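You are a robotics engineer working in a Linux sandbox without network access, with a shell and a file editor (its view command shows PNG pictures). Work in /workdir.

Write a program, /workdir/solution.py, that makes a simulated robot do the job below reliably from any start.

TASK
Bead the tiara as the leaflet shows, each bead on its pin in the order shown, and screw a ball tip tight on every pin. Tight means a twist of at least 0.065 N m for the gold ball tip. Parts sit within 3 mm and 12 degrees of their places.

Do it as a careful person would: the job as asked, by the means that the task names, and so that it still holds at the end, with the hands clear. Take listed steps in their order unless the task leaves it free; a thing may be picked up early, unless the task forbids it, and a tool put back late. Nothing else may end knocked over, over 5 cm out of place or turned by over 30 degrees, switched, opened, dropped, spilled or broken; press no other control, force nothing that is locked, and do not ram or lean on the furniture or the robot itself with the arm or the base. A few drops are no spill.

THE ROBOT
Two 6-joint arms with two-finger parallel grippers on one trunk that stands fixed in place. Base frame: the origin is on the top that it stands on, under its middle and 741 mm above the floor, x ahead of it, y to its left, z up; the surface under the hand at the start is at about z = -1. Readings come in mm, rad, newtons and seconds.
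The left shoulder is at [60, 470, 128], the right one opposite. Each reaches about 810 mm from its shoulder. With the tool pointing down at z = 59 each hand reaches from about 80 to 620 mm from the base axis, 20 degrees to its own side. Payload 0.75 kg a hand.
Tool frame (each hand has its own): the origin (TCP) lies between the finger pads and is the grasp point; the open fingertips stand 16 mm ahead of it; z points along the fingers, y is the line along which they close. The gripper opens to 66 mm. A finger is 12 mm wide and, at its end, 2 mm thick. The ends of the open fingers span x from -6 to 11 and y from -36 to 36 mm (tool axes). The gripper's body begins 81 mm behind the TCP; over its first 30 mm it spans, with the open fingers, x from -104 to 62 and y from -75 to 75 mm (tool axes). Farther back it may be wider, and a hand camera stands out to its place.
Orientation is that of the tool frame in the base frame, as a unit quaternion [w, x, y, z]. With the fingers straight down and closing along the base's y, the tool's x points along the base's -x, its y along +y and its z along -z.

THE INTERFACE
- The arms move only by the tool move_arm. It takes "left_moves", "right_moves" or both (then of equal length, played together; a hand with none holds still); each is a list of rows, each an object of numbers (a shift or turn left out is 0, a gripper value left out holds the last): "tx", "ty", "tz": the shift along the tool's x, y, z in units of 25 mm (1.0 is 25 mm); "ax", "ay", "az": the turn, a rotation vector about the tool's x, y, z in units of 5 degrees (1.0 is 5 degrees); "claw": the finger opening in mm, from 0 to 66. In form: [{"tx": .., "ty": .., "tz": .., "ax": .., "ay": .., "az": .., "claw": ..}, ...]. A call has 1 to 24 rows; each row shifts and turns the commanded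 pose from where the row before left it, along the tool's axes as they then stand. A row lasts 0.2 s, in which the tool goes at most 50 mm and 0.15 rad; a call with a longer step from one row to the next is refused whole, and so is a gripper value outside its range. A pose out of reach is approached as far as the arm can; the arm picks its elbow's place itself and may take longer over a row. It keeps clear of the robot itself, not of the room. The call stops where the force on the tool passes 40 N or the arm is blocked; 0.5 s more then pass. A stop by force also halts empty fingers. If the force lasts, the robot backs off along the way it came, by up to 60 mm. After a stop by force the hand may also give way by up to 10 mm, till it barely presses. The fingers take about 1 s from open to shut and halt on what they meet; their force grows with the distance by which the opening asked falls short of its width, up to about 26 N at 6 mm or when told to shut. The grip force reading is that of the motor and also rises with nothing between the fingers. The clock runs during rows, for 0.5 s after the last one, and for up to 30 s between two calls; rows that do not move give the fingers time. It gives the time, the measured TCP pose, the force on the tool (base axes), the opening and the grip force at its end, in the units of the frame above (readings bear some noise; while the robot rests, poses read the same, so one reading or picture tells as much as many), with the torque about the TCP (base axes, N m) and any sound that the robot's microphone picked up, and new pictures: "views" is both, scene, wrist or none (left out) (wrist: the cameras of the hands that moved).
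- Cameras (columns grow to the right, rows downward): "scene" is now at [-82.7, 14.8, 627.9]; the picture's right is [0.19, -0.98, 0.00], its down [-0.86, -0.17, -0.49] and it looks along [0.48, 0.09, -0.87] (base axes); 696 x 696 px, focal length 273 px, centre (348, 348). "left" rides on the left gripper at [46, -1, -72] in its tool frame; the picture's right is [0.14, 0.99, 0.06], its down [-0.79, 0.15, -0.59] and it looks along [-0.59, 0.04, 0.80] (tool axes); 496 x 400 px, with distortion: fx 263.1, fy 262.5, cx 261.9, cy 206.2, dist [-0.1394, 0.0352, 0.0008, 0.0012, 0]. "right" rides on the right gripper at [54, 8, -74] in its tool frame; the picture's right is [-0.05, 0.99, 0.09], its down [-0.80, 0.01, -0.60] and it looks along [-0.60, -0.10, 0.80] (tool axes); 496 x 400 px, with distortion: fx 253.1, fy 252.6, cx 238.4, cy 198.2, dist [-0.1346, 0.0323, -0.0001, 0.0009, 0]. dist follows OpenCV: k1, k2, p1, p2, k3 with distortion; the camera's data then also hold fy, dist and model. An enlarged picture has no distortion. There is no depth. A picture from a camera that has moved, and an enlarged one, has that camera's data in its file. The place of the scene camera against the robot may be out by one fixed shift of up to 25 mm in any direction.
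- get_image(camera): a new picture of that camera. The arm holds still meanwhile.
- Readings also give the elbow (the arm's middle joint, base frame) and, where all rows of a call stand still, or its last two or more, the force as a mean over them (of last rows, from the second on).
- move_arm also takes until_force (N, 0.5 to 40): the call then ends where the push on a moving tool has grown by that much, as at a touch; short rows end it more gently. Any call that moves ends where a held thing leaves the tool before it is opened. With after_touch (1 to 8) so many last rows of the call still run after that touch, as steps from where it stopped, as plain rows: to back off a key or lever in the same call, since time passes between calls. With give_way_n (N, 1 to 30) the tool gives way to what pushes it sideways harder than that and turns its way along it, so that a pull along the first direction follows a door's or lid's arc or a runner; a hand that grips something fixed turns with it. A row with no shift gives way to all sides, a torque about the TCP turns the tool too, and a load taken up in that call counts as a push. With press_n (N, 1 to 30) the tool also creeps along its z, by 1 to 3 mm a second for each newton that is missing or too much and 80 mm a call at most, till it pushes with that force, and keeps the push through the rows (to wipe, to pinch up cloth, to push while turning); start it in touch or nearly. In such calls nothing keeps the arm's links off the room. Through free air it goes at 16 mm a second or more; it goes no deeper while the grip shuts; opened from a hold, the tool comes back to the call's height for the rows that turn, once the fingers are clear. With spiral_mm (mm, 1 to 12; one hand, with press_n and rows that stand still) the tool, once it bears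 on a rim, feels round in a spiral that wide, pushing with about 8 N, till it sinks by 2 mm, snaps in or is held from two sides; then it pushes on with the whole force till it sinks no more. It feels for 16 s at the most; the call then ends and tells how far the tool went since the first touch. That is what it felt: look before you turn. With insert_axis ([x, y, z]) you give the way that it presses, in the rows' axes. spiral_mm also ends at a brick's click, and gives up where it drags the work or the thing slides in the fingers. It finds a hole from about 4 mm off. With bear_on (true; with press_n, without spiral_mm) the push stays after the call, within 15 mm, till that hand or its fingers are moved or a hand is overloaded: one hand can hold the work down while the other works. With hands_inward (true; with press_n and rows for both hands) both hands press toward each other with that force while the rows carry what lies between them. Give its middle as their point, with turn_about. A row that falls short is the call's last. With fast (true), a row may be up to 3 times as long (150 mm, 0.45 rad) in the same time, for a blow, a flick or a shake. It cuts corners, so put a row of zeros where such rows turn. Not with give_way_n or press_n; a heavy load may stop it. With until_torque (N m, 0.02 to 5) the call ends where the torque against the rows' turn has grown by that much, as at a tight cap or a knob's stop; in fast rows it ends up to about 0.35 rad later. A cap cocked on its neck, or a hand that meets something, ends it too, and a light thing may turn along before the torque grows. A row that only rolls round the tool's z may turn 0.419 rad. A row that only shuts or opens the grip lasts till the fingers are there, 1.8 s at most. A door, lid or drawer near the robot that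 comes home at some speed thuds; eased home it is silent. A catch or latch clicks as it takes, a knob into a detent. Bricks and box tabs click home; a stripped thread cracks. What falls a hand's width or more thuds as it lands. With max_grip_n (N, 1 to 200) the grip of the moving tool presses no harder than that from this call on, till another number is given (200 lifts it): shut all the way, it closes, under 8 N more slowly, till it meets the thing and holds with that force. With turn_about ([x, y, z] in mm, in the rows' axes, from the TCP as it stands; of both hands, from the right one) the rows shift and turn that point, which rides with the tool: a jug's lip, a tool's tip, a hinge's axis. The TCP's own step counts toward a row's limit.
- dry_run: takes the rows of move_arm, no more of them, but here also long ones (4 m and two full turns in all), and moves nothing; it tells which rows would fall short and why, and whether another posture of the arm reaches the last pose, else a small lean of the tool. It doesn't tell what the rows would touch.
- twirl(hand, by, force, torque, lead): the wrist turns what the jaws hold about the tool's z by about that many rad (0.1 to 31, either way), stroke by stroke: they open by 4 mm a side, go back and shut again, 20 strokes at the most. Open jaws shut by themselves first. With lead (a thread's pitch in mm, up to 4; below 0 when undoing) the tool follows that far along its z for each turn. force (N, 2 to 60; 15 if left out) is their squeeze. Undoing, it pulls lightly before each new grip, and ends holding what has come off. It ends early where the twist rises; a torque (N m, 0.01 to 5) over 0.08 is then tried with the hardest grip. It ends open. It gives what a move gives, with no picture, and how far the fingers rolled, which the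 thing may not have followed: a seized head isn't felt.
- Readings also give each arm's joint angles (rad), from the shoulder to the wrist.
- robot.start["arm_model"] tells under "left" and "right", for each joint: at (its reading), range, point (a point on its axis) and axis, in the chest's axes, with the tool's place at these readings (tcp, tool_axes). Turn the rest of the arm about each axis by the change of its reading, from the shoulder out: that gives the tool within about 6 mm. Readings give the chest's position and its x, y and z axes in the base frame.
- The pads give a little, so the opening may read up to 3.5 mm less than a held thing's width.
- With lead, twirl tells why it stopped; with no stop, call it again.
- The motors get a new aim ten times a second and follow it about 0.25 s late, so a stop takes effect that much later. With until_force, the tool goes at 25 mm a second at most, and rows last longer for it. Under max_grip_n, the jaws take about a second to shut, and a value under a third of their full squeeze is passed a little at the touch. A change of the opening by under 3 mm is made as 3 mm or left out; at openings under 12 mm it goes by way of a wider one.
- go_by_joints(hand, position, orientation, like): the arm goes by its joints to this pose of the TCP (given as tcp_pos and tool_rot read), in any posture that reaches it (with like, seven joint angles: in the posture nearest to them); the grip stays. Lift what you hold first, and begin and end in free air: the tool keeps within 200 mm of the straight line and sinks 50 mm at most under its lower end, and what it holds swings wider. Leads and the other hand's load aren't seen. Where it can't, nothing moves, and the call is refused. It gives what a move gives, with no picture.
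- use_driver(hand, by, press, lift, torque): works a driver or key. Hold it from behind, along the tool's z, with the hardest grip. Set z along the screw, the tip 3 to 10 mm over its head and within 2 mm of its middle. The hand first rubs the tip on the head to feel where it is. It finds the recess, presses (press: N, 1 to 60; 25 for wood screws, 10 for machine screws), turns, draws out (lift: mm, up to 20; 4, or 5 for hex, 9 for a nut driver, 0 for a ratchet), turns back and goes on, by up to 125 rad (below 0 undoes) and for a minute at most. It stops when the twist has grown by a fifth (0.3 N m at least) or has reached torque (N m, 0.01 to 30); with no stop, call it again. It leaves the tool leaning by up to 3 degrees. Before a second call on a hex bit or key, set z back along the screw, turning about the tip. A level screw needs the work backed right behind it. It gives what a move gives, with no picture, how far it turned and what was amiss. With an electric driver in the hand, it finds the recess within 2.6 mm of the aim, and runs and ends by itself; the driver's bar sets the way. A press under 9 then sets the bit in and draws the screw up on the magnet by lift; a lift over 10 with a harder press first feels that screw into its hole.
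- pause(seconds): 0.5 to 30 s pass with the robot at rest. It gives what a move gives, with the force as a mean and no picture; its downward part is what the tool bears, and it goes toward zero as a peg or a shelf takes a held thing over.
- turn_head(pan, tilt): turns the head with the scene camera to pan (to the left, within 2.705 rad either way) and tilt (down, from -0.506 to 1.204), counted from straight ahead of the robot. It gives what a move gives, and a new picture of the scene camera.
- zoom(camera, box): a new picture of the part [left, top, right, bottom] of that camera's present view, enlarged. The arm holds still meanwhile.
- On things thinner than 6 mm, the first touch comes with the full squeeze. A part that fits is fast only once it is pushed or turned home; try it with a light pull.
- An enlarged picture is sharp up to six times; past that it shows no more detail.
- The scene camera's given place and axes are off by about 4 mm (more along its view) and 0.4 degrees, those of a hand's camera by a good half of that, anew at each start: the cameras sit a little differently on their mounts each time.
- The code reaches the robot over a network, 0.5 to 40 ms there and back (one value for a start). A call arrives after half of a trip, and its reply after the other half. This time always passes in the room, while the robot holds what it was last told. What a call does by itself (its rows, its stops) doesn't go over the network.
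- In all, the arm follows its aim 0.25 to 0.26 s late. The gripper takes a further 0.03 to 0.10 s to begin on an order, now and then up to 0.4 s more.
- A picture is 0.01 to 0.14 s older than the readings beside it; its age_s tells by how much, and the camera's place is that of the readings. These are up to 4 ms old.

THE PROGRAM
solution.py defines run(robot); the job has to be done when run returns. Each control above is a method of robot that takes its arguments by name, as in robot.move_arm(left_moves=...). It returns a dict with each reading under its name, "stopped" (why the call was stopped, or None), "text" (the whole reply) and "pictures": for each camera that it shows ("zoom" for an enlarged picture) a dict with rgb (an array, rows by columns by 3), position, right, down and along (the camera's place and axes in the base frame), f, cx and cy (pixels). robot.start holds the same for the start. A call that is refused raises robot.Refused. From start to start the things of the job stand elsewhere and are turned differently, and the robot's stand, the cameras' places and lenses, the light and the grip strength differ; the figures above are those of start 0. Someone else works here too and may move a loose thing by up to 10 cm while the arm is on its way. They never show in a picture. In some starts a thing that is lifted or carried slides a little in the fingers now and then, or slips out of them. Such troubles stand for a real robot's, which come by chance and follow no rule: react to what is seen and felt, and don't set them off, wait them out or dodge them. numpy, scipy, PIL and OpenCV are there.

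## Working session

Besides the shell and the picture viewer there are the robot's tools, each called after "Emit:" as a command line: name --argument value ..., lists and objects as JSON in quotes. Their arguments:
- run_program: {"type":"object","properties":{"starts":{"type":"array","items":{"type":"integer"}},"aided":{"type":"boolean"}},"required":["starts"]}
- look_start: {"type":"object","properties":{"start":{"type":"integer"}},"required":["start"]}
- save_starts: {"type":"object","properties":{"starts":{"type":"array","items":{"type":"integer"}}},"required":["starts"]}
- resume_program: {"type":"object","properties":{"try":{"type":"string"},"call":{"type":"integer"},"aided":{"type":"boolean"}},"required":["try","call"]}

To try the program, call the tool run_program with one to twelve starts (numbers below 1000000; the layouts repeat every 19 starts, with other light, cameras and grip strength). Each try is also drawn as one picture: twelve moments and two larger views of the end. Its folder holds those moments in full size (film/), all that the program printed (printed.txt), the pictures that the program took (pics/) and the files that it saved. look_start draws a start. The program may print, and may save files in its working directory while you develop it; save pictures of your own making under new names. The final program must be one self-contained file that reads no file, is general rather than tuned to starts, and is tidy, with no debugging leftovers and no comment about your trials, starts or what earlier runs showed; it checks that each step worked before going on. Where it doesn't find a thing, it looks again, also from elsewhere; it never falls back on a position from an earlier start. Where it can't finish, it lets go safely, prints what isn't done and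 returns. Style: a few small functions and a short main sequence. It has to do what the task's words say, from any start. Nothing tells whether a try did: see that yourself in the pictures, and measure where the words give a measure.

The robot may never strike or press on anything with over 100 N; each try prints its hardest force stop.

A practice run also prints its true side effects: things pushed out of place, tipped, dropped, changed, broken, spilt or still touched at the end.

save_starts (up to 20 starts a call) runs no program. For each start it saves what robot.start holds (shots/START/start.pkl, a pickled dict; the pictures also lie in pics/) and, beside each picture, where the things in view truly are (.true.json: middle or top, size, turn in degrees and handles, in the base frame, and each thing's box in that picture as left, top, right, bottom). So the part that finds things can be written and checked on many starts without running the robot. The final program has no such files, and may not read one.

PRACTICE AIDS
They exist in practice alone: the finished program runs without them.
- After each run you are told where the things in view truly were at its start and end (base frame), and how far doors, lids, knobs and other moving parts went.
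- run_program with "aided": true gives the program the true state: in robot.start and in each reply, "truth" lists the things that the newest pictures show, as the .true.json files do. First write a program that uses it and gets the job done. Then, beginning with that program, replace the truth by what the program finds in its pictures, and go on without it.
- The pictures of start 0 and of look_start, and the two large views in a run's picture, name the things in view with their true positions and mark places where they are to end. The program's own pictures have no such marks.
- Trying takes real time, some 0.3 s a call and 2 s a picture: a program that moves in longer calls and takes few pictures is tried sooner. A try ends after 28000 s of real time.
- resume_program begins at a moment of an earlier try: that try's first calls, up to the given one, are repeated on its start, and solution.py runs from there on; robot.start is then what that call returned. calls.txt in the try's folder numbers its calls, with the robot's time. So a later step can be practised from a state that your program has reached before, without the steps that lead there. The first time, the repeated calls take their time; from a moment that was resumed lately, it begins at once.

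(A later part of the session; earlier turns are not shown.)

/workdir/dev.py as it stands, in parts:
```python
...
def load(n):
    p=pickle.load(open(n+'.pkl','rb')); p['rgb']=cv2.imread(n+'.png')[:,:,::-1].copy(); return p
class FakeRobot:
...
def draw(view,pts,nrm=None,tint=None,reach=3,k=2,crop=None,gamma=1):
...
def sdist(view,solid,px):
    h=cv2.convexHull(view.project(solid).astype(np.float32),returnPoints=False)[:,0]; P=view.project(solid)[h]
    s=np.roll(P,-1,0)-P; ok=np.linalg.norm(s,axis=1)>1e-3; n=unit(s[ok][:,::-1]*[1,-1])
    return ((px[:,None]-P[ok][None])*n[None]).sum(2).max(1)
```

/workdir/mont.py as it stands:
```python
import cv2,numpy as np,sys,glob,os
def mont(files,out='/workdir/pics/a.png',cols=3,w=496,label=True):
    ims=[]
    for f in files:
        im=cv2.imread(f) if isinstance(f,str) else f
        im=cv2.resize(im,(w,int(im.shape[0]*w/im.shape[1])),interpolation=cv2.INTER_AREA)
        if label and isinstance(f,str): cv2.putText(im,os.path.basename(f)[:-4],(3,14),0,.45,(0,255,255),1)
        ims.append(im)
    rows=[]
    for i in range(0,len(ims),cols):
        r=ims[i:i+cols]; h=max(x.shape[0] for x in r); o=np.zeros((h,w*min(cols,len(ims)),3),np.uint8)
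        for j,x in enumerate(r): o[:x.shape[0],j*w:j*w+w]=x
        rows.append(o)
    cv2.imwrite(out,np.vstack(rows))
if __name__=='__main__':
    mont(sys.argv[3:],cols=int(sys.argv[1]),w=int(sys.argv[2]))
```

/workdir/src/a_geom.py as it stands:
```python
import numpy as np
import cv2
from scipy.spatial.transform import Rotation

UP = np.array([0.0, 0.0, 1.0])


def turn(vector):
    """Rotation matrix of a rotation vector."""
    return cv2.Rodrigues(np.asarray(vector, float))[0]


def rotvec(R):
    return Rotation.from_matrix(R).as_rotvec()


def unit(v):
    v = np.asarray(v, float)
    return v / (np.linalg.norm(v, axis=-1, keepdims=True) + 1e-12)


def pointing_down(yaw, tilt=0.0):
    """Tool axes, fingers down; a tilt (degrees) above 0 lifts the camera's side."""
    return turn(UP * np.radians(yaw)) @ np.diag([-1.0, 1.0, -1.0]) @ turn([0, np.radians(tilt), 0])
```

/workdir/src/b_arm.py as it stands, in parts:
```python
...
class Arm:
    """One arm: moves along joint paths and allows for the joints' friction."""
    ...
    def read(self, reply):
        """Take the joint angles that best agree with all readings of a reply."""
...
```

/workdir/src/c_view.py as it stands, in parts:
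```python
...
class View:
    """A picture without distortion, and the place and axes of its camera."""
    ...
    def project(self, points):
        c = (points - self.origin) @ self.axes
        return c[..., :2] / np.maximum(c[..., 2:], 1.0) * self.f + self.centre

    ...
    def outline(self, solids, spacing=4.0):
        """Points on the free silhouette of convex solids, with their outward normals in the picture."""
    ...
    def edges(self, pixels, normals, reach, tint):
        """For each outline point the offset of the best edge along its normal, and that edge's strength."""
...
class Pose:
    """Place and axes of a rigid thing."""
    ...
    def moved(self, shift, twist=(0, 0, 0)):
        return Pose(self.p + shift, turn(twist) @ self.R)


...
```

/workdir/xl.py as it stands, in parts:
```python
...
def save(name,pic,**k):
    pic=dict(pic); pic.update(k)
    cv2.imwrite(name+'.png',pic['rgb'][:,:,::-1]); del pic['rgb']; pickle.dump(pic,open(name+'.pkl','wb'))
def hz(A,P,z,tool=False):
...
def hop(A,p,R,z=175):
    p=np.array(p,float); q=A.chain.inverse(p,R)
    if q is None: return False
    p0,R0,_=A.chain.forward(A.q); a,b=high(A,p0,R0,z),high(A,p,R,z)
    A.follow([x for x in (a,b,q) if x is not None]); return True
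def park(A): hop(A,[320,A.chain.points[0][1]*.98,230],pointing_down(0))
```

View /workdir/pics/a.png

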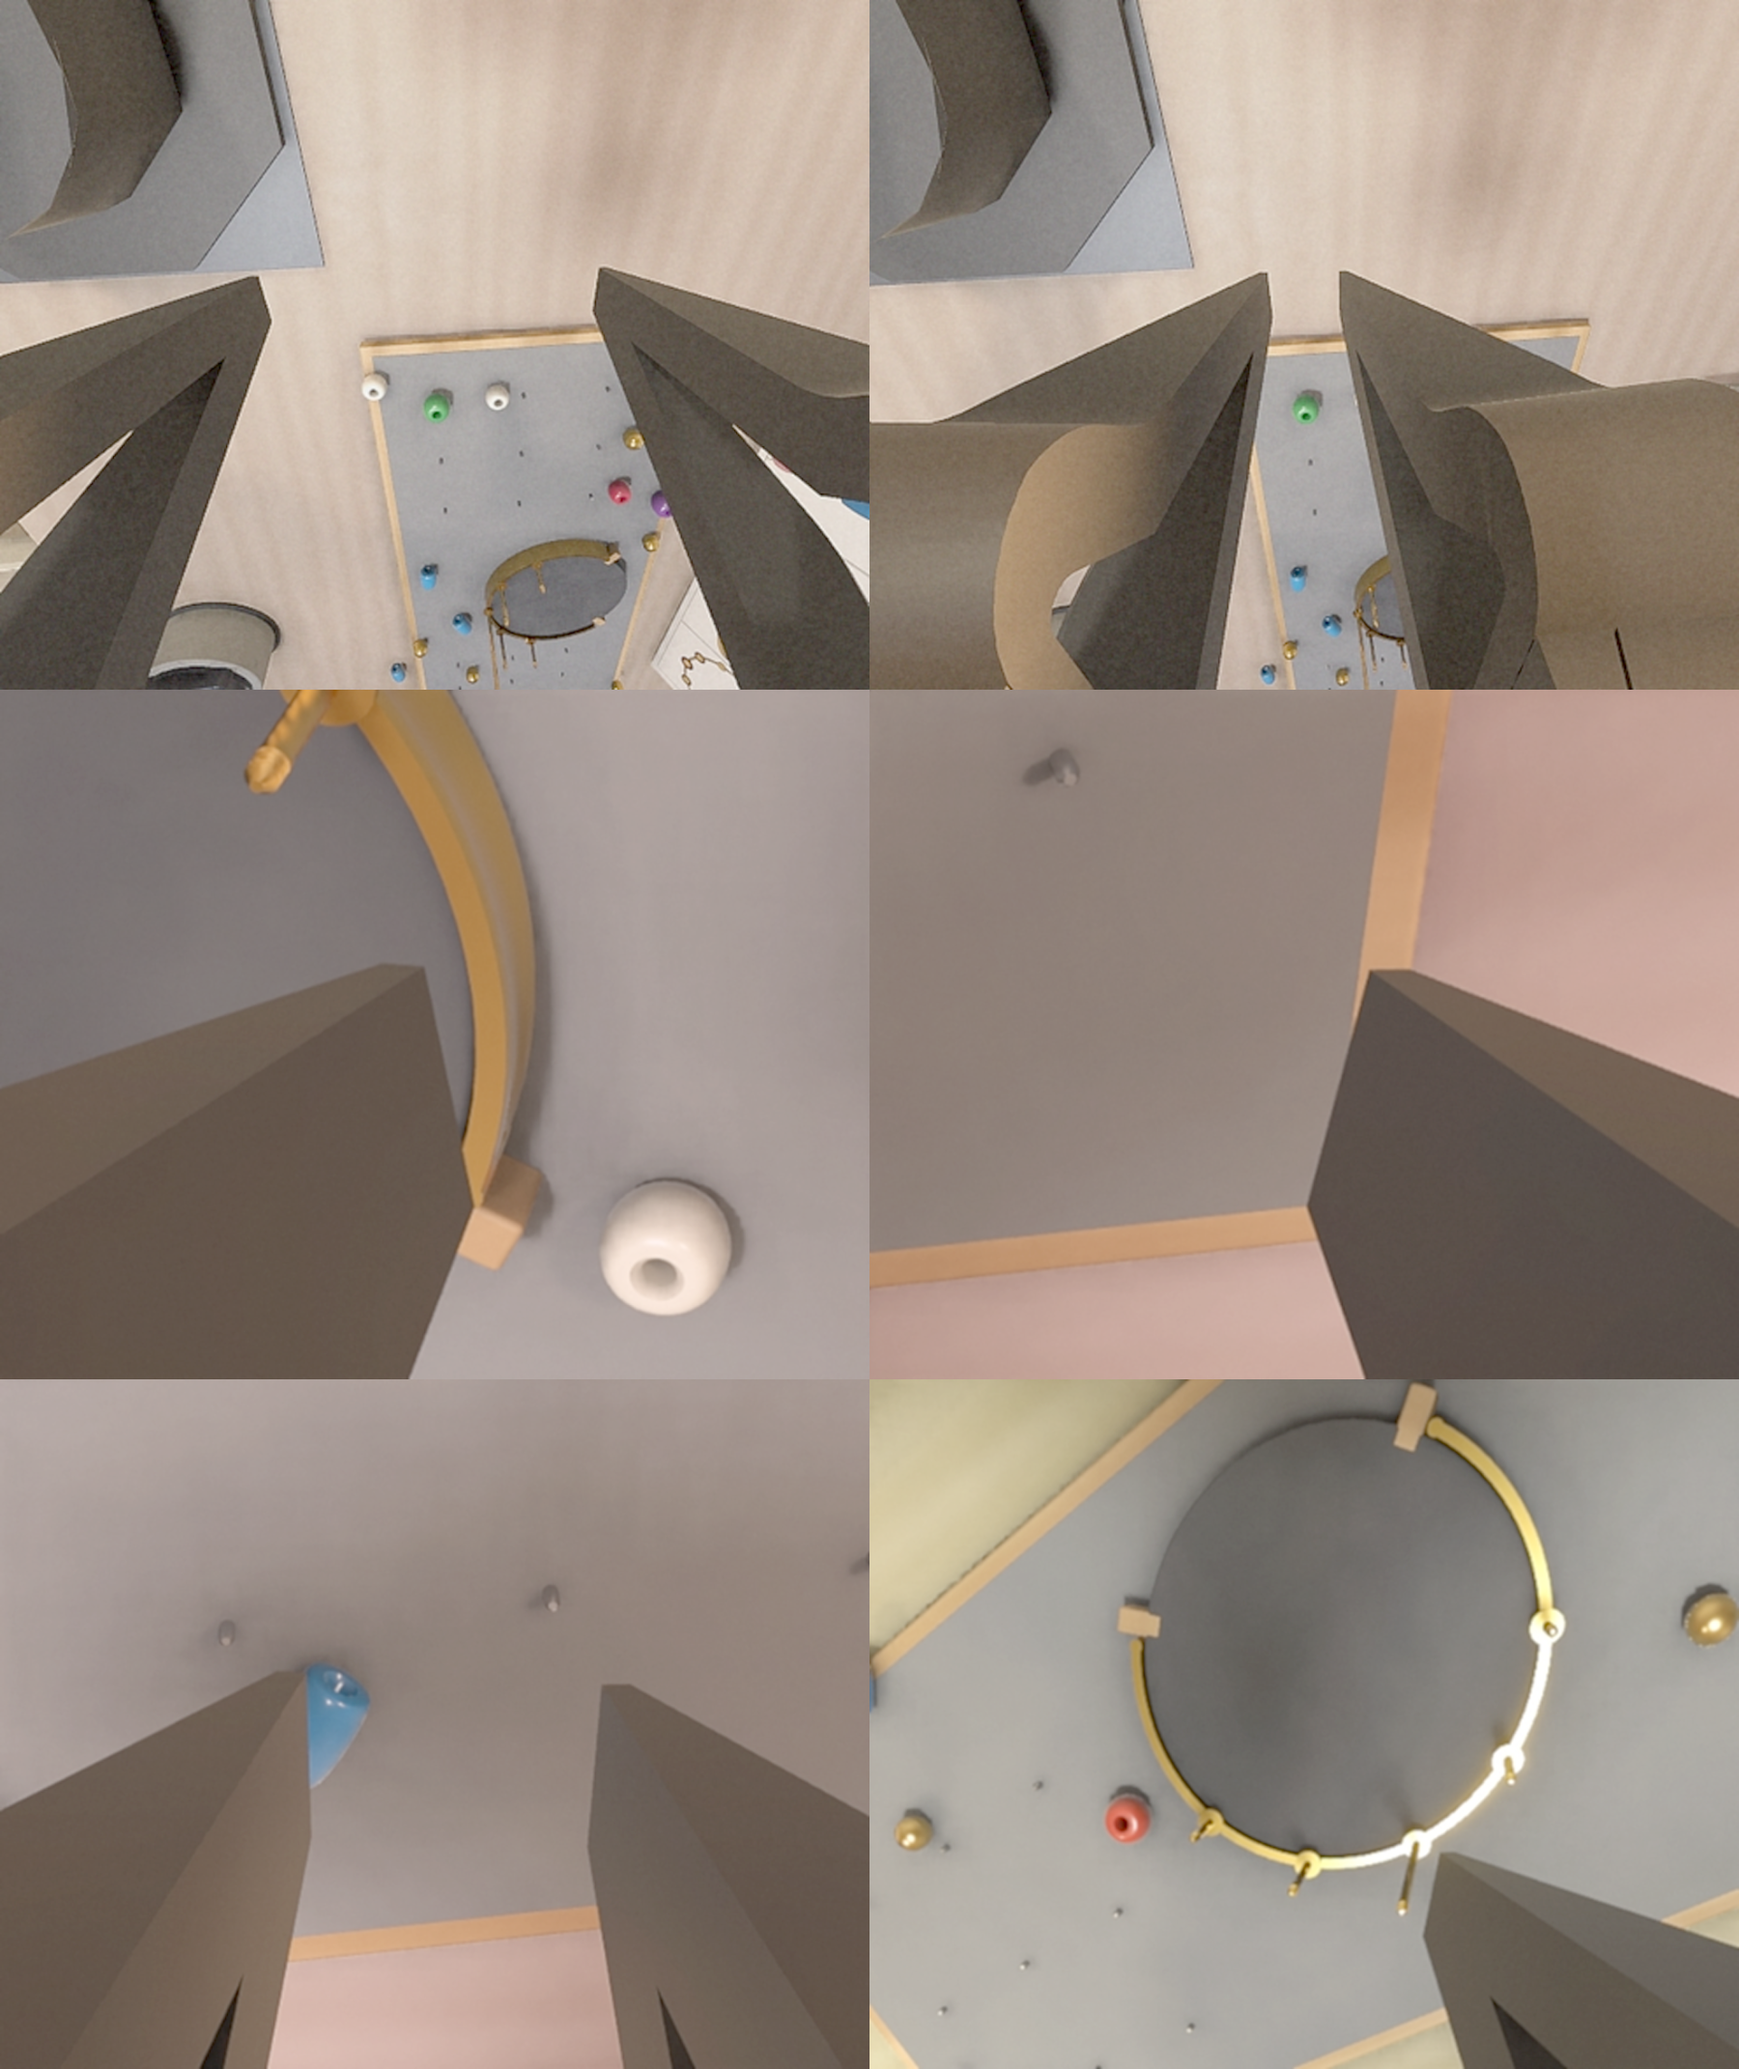

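```bash
cd /workdir && cat >> dev.py <<'EOF'
def undist(p):
    K=np.array([[p['f'],0,p['cx']-.5],[0,p['fy'],p['cy']-.5],[0,0,1]]); K2=K.copy(); K2[1,1]=p['f']
    q={k:v for k,v in p.items() if k not in('dist','fy')}; q['rgb']=cv2.undistort(p['rgb'],K,np.array(p['dist']),None,K2); return q
def bundle(items,m,free,solids,tint,reaches,prior=1.5,show=True):
    """items: dicts with view, pose, doubt, pose0; solids(m,item,pose)->world solids"""
    for reach in reaches:
        A=np.eye(len(free))/prior**2; b=np.zeros(len(free)); st=[]; upd=[]
        for it in items:
            v,P=it['view'],it['pose']; tn=it.get('tint',tint)
            pts,nr=v.outline(solids(m,it,P)); 
            if 'keep' in it: k=it['keep'](pts,P); pts,nr=pts[k],nr[k]
            u=v.project(pts); rr=reach*it.get('k',1); miss,stg=v.edges(u,nr,rr,tn)
            def sd(mm,PP): return np.min([sdist(v,x,u) for x in solids(mm,it,PP)],axis=0)
            d0=sd(m,P); Jm=np.array([-(sd({**m,n:m[n]+.02},P)-d0)/.02 for n in free]).T
            Jp=np.array([-(sd(m,P.moved(e[:3]*.02,e[3:]*2e-4))-d0)/.02*(1 if j<3 else 100) for j,e in enumerate(np.eye(6))]).T
            w=(stg>.05)/(1+(miss/(rr/2.5))**2)**2/4
            S=np.diag(1/np.square(it['doubt'] if len(it['doubt'])==6 else np.repeat(it['doubt'],3))); tot=np.r_[P.p-it['pose0'].p,rotvec(P.R@it['pose0'].R.T)]
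            Hpp=Jp.T@(Jp*w[:,None])+S; Hmp=Jm.T@(Jp*w[:,None]); K=Hmp@np.linalg.inv(Hpp); g=Jp.T@(w*miss)-S@tot
            A+=Jm.T@(Jm*w[:,None])-K@Hmp.T; b+=Jm.T@(w*miss)-K@g; it['share']=np.mean((stg>.05)*np.exp(-.5*(miss/.8)**2)); st.append(it['share']); upd.append((Hpp,Hmp,g))
        dx=np.linalg.solve(A,b)
        for n,d in zip(free,dx): m[n]+=d
        for it,(Hpp,Hmp,g) in zip(items,upd):
            s=np.linalg.solve(Hpp,g-Hmp.T@dx); it['pose']=it['pose'].moved(s[:3],s[3:])
        if show: print({k:round(float(m[k]),2) for k in free},np.round(np.mean(st),2))
    return dict(zip(free,np.round(np.sqrt(np.diag(np.linalg.inv(A))),2)))
EOF
cat > cal_finger.py <<'EOF'
from dev import *
m=dict(xa=6,za=16,xb=-3,zb=16,t=2,y0=0,xc=19,yc=3,yo=17,xd=-14,yd=3)
def solids(m,it,P):
    w=it['w']/2; out=[]
    for s in(1,-1):
        c=np.array([[m['xa'],m['y0'],m['za']],[m['xa'],m['y0']+m['t'],m['za']],[m['xb'],m['y0'],m['zb']],[m['xb'],m['y0']+m['t'],m['zb']],[m['xc'],m['yc'],-20],[m['xc'],m['yo'],-20],[m['xd'],m['yd'],-20],[m['xd'],m['yo'],-20]])
        out.append(P((c+[0,w,0])*[1,s,1]-it['eye']))
    return out
DARK=(-.33,-.33,-.33,.1)
items=[]
def add(pic,A,w,k=1):
    v=View(pic,A.eye,A.eye_axes); P=Pose(A.eye,np.eye(3))
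    it=dict(view=v,pose=P,pose0=P,doubt=(1.5,.003),w=w,eye=A.eye,k=k,keep=lambda pts,P:pts[:,2]>-12); items.append(it)
    def ol(P):
        p,n=v.outline(solids(m,it,P)); k=p[:,2]>-12; return p[k],n[k]
    it['ol']=ol
    it['pose']=fit(v,ol,P,DARK,[12*k,12*k,8*k,6*k,4,3],(3,.003))[0]
for s in range(19):
    R=FakeRobot(f'shots/{s}/start.pkl')
    for side in('left','right'):
        A=Arm(R,side); add(undist(R.start['pictures'][side]),A,A.width)
A=Arm(FakeRobot('runs/010_start8/start.pkl'),'left')
for n in('F66','F30','F14'): p=load('runs/010_start8/'+n); add(p,A,p['width'])
A=Arm(FakeRobot('runs/008_start1/start.pkl'),'left')
p=load('runs/008_start1/leftFc'); add(p,A,p['width'],2)
print(bundle(items,m,list(m),solids,DARK,[6,5,4,3,3,2,2,2,2],prior=1))
E=np.array([it['pose'].p-it['eye'] for it in items]); print(E.mean(0),E.std(0)); print(E[-4:],E[2],E[16]); print([round(it['share'],2) for it in items])
mont([draw(it['view'],*it['ol'](it['pose']),DARK,gamma=.6) for it in items[:2]+items[-4:]],cols=2,w=900)
EOF
python3 cal_finger.py
```

```text
{'xa': 7.28, 'za': 15.66, 'xb': -2.04, 'zb': 15.41, 't': 1.67, 'y0': 0.06, 'xc': 17.2, 'yc': 3.0, 'yo': 16.51, 'xd': -13.94, 'yd': 3.25} 0.48
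{'xa': 7.93, 'za': 15.32, 'xb': -1.77, 'zb': 15.21, 't': 1.74, 'y0': -0.0, 'xc': 15.95, 'yc': 3.0, 'yo': 15.98, 'xd': -13.74, 'yd': 3.2} 0.62
{'xa': 8.15, 'za': 15.02, 'xb': -1.63, 'zb': 15.02, 't': 1.68, 'y0': -0.05, 'xc': 15.6, 'yc': 3.0, 'yo': 16.15, 'xd': -13.6, 'yd': 3.15} 0.84
{'xa': 8.21, 'za': 14.91, 'xb': -1.6, 'zb': 14.97, 't': 1.67, 'y0': -0.06, 'xc': 15.51, 'yc': 3.0, 'yo': 16.26, 'xd': -13.53, 'yd': 3.12} 0.89
{'xa': 8.23, 'za': 14.87, 'xb': -1.57, 'zb': 14.92, 't': 1.67, 'y0': -0.07, 'xc': 15.49, 'yc': 3.0, 'yo': 16.32, 'xd': -13.52, 'yd': 3.12} 0.89
{'xa': 8.21, 'za': 14.91, 'xb': -1.59, 'zb': 14.94, 't': 1.71, 'y0': -0.06, 'xc': 15.45, 'yc': 3.0, 'yo': 16.4, 'xd': -13.54, 'yd': 3.12} 0.89
{'xa': 8.19, 'za': 14.93, 'xb': -1.62, 'zb': 14.95, 't': 1.72, 'y0': -0.05, 'xc': 15.42, 'yc': 3.0, 'yo': 16.47, 'xd': -13.55, 'yd': 3.13} 0.88
{'xa': 8.2, 'za': 14.88, 'xb': -1.61, 'zb': 14.89, 't': 1.7, 'y0': -0.05, 'xc': 15.4, 'yc': 3.0, 'yo': 16.49, 'xd': -13.5, 'yd': 3.12} 0.87
{'xa': 8.23, 'za': 14.82, 'xb': -1.59, 'zb': 14.81, 't': 1.69, 'y0': -0.05, 'xc': 15.39, 'yc': 3.0, 'yo': 16.51, 'xd': -13.44, 'yd': 3.11} 0.87
{'xa': np.float64(0.27), 'za': np.float64(0.42), 'xb': np.float64(0.29), 'zb': np.float64(0.41), 't': np.float64(0.21), 'y0': np.float64(0.11), 'xc': np.float64(0.3), 'yc': np.float64(1.0), 'yo': np.float64(0.62), 'xd': np.float64(0.47), 'yd': np.float64(0.2)}
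[ 0.01  0.61 -0.01] [1.75 1.04 1.63]
[[-2.   -0.39  2.3 ]
 [-1.74 -0.38  1.69]
 [-1.12 -0.34  0.32]
 [ 2.18  0.75 -1.48]] [ 2.47  0.76 -2.64] [-1.9  -0.37  1.84]
[np.float64(0.95), np.float64(0.92), np.float64(0.95), np.float64(0.96), np.float64(0.97), np.float64(0.92), np.float64(0.52), np.float64(0.68), np.float64(0.55), np.float64(0.96), np.float64(0.87), np.float64(0.54), np.float64(0.95), np.float64(0.92), np.float64(0.87), np.float64(0.92), np.float64(0.97), np.float64(0.95), np.float64(0.96), np.float64(0.91), np.float64(0.95), np.float64(0.97), np.float64(0.93), np.float64(0.97), np.float64(0.96), np.float64(0.67), np.float64(0.94), np.float64(0.68), np.float64(0.97), np.float64(0.92), np.float64(0.61), np.float64(0.93), np.float64(0.97), np.float64(0.96), np.float64(0.63), np.float64(0.94), np.float64(0.92), np.float64(0.53), np.float64(0.97), np.float64(0.94), np.float64(0.92), np.float64(0.84)]
```

View /workdir/pics/a.png

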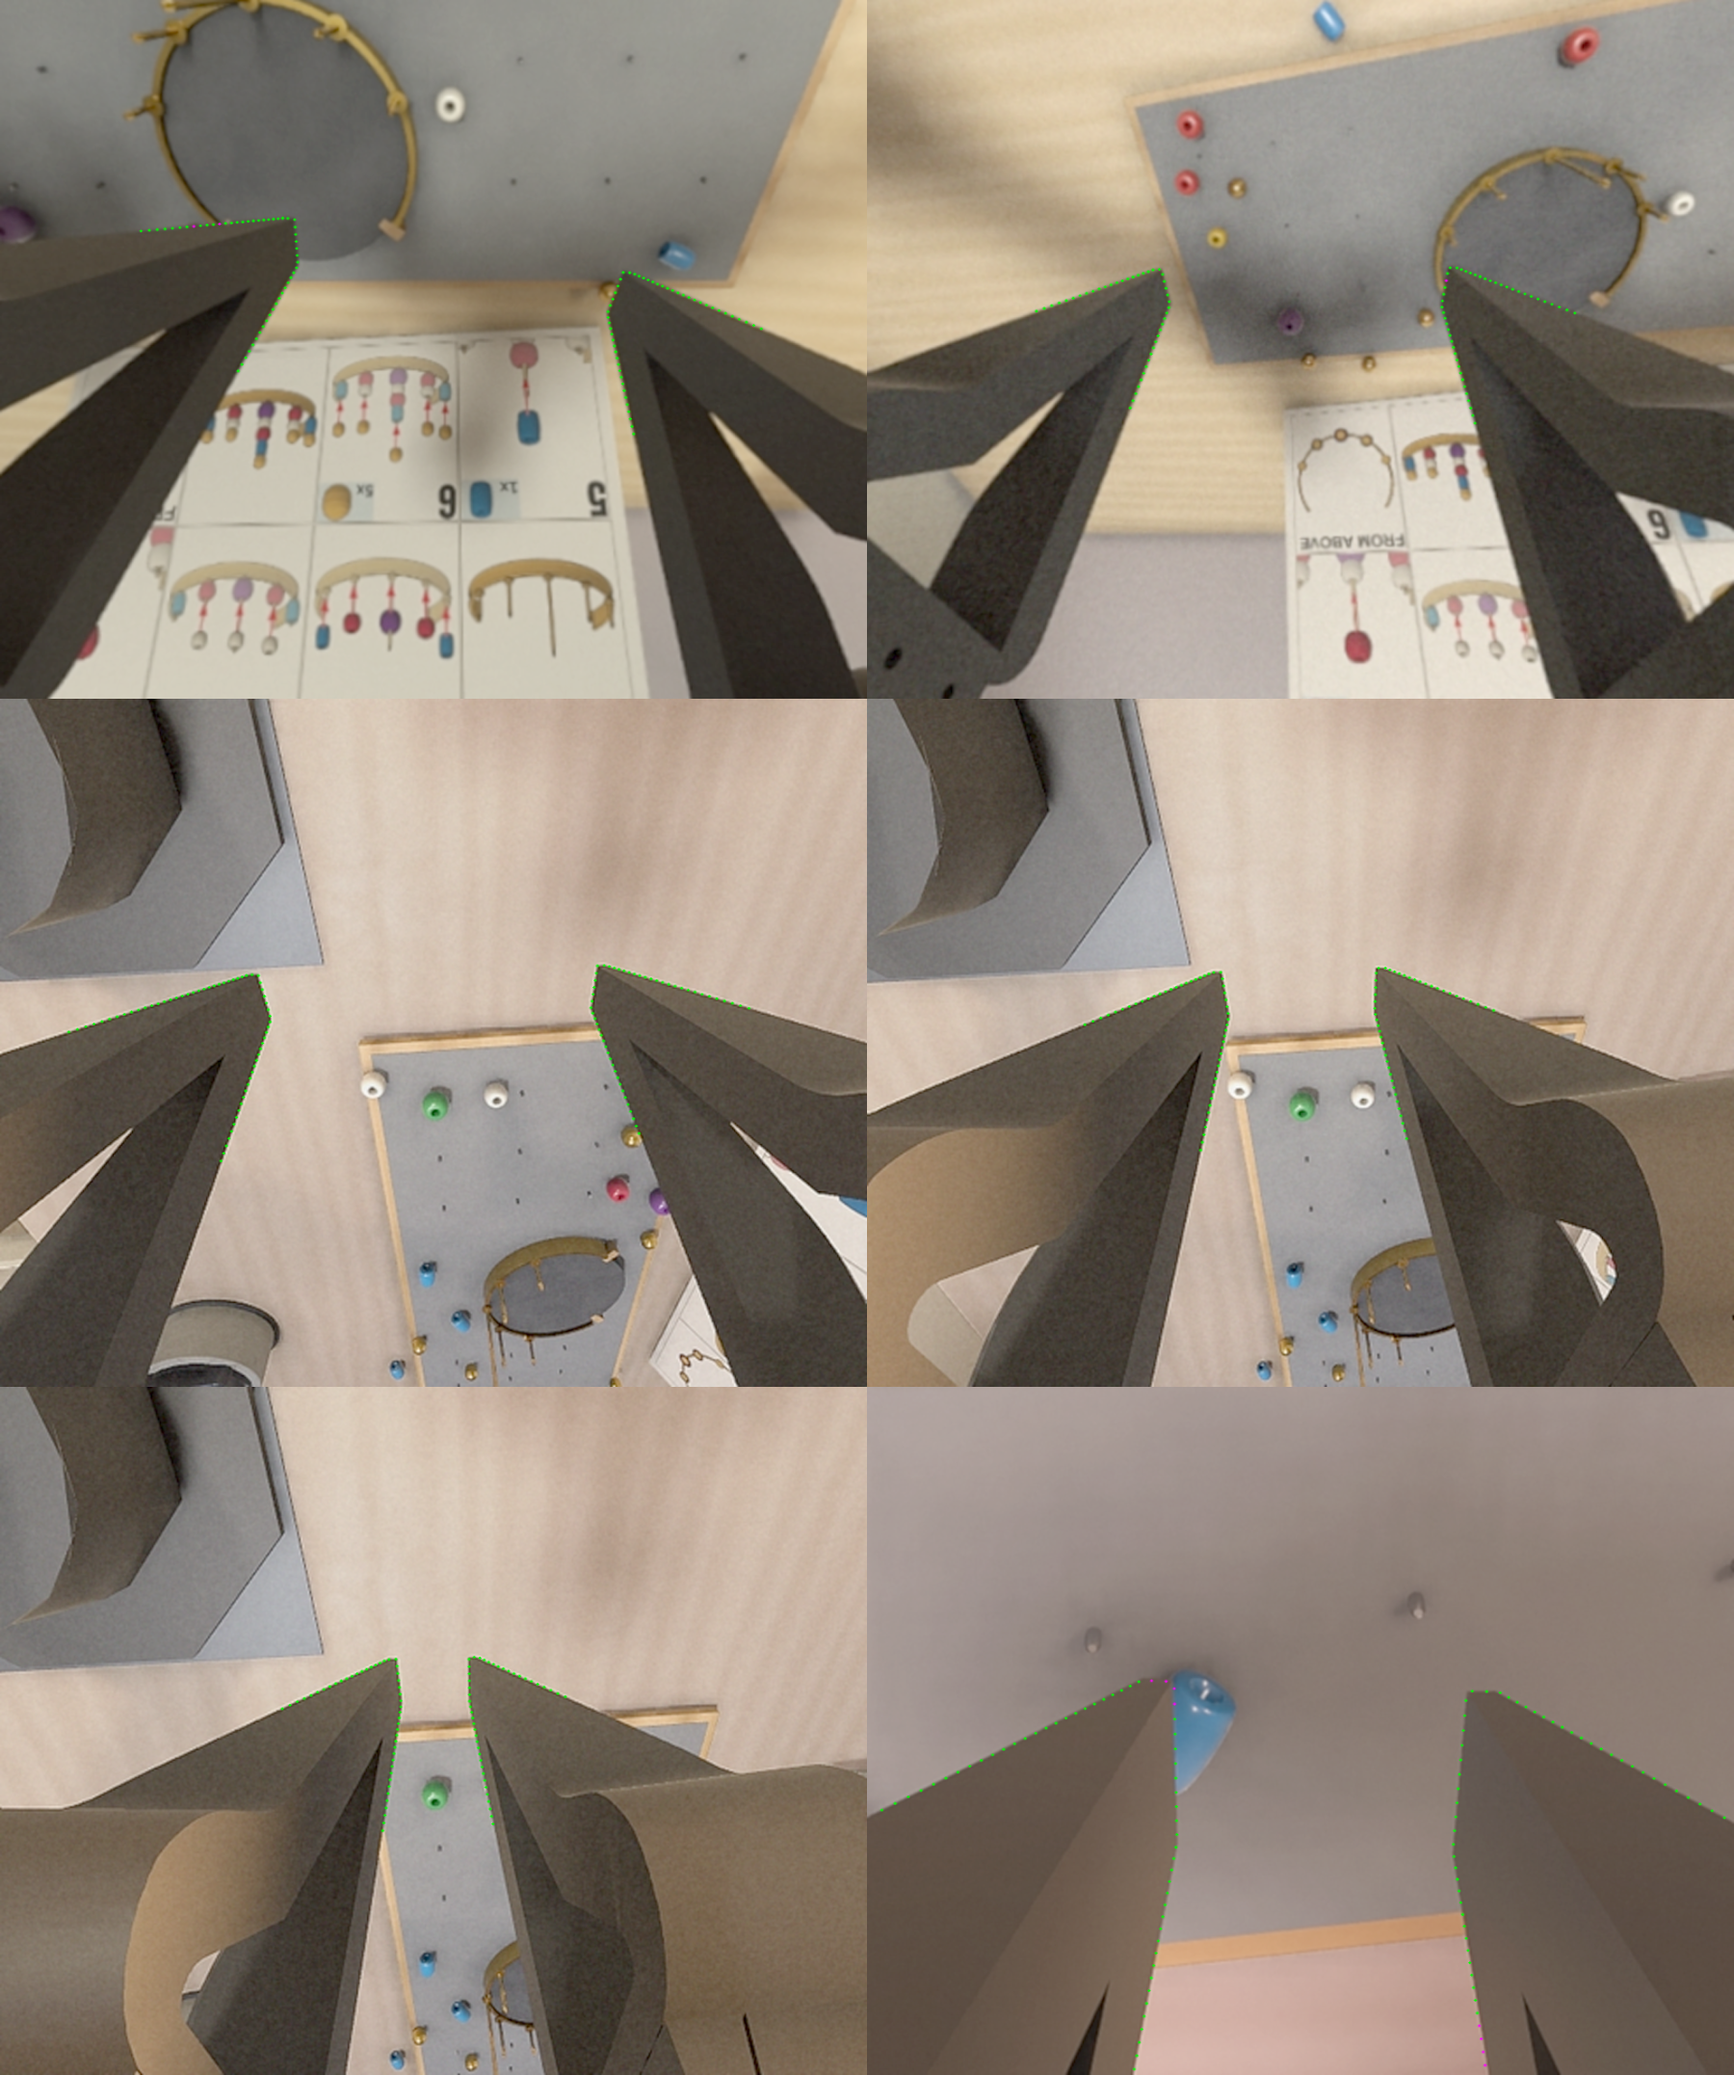

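```bash
cd /workdir && cat > e10.py <<'EOF'
def run(robot):
    T=robot.start['truth']; pickle.dump(robot.start,open('start.pkl','wb'))
    arms=[Arm(robot,s) for s in('left','right')]
    for A in arms: park(A)
    T=robot.zoom(camera='scene',box=[100,100,600,600])['truth']+T
    t=[t for t in T if t['name']=='tiara band'][0]; C=np.array(t['centre'],float)+[8,0,-t['size'][2]/2]
    pickle.dump(T,open('T.pkl','wb'))
    TP=Pose(C,turn(UP*np.radians(t['yaw']+90)))
    for A in arms:
        sg=1 if A.side=='left' else -1
        for n,(yaw,tilt,off) in enumerate([(70,-45,[-50,75,75]),(100,-40,[-30,100,50]),(120,-35,[0,30,80]),(40,-30,[-100,50,75])]):
            R=pointing_down(yaw*sg,tilt); p=TP(np.array(off)*[1,sg,1])
            if not hop(A,p,R): print('no',A.side,n); continue
            save(f'{A.side}{n}_w',hz(A,TP([-30,0,30]),1.3))
            for j,(a,h) in enumerate([(0,80),(34,38),(68,28)]):
                save(f'{A.side}{n}_{j}',hz(A,TP([-67*np.cos(np.radians(a)),sg*67*np.sin(np.radians(a)),h]),4.5))
        park(A)
EOF
cat src/a_geom.py src/b_arm.py src/c_view.py xl.py e10.py > solution.py; python3 - <<'EOF'
exec(open('/workdir/dev.py').read())
R=FakeRobot('shots/2/start.pkl'); A=Arm(R,'left')
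for yaw,tilt in[(70,-45),(100,-40),(120,-35),(40,-30)]:
    Rm=pointing_down(yaw,tilt); print(Rm[:,2], Rm@A.eye)
EOF
```

```text
[ 0.24  0.66 -0.71] [-30.03 -81.16  17.72]
[-0.11  0.63 -0.77] [ 14.25 -83.45  25.2 ]
[-0.29  0.5  -0.82] [ 40.67 -71.36  32.48]
[ 0.38  0.32 -0.87] [-60.81 -50.42  39.52]
```

```bash
cd /workdir && sed -i 's/\[(70,-45,\[-50,75,75\]),(100,-40,\[-30,100,50\]),(120,-35,\[0,30,80\]),(40,-30,\[-100,50,75\])\]/[(-70,-45,[-67,10,128]),(-90,-45,[-50,85,85]),(-110,-40,[-20,90,65])]/; s/,4.5))/,5.5))/' e10.py && cat src/a_geom.py src/b_arm.py src/c_view.py xl.py e10.py > solution.py
```

```text
(no output)
```

Emit:
run_program --starts '[2]' --aided true

```text
start 2: the program ran to its end; ended at 27 s after 15 calls; force stops 0; side effects: none; picture: runs/012_start2/film.png
truly, at the start (base frame, mm): large purple bead middle [62.0, -97.0, 9.0], turned -174.0 degrees; white bead middle [27.0, 117.0, 6.0], turned -127.0 degrees; red bead middle [72.0, -165.0, 8.0], turned 4.0 degrees; long blue bead middle [147.0, -4.0, 18.0], turned -27.0 degrees; red bead middle [247.0, 85.0, 19.0], turned 115.0 degrees; white bead middle [349.0, 230.0, 17.0], turned 153.0 degrees; red bead middle [159.0, -296.0, 8.0], turned 158.0 degrees; white bead middle [266.0, 314.0, 6.0], turned 136.0 degrees; long blue bead middle [353.0, 148.0, 18.0], turned 43.0 degrees; long blue bead middle [218.0, -156.0, 18.0], turned 1.0 degrees; gold ball tip middle [185.0, -111.0, 18.0], turned 33.0 degrees; gold ball tip middle [89.0, 23.0, 7.0], turned -13.0 degrees; gold ball tip middle [298.0, 171.0, 18.0], turned 84.0 degrees; gold ball tip middle [341.0, -107.0, 6.0], turned 97.0 degrees; gold ball tip middle [195.0, 254.0, 18.0], turned -68.0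 degrees; tiara band middle [230.0, -10.0, 57.0], turned -96.0 degrees
truly, at the end (base frame, mm): large purple bead middle [62.0, -97.0, 9.0], turned -174.0 degrees; white bead middle [27.0, 117.0, 6.0], turned -127.0 degrees; red bead middle [72.0, -165.0, 8.0], turned 4.0 degrees; long blue bead middle [147.0, -4.0, 18.0], turned -27.0 degrees; red bead middle [247.0, 85.0, 19.0], turned 115.0 degrees; white bead middle [349.0, 230.0, 17.0], turned 153.0 degrees; red bead middle [159.0, -296.0, 8.0], turned 158.0 degrees; white bead middle [266.0, 314.0, 6.0], turned 136.0 degrees; long blue bead middle [353.0, 148.0, 18.0], turned 43.0 degrees; long blue bead middle [218.0, -156.0, 18.0], turned 1.0 degrees; gold ball tip middle [185.0, -111.0, 18.0], turned 33.0 degrees; gold ball tip middle [89.0, 23.0, 7.0], turned -13.0 degrees; gold ball tip middle [298.0, 171.0, 18.0], turned 84.0 degrees; gold ball tip middle [341.0, -107.0, 6.0], turned 97.0 degrees; gold ball tip middle [195.0, 254.0, 18.0], turned -68.0 degrees; yellow bead middle [181.0, -243.0, 17.0], turned -96.0 degrees
no left 0
no left 1
no right 0
no right 1
```

```bash
cd /workdir && python3 mont.py 4 440 runs/012_start2/left?_?.png runs/012_start2/right[12]_?.png
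```

```text
(no output)
```

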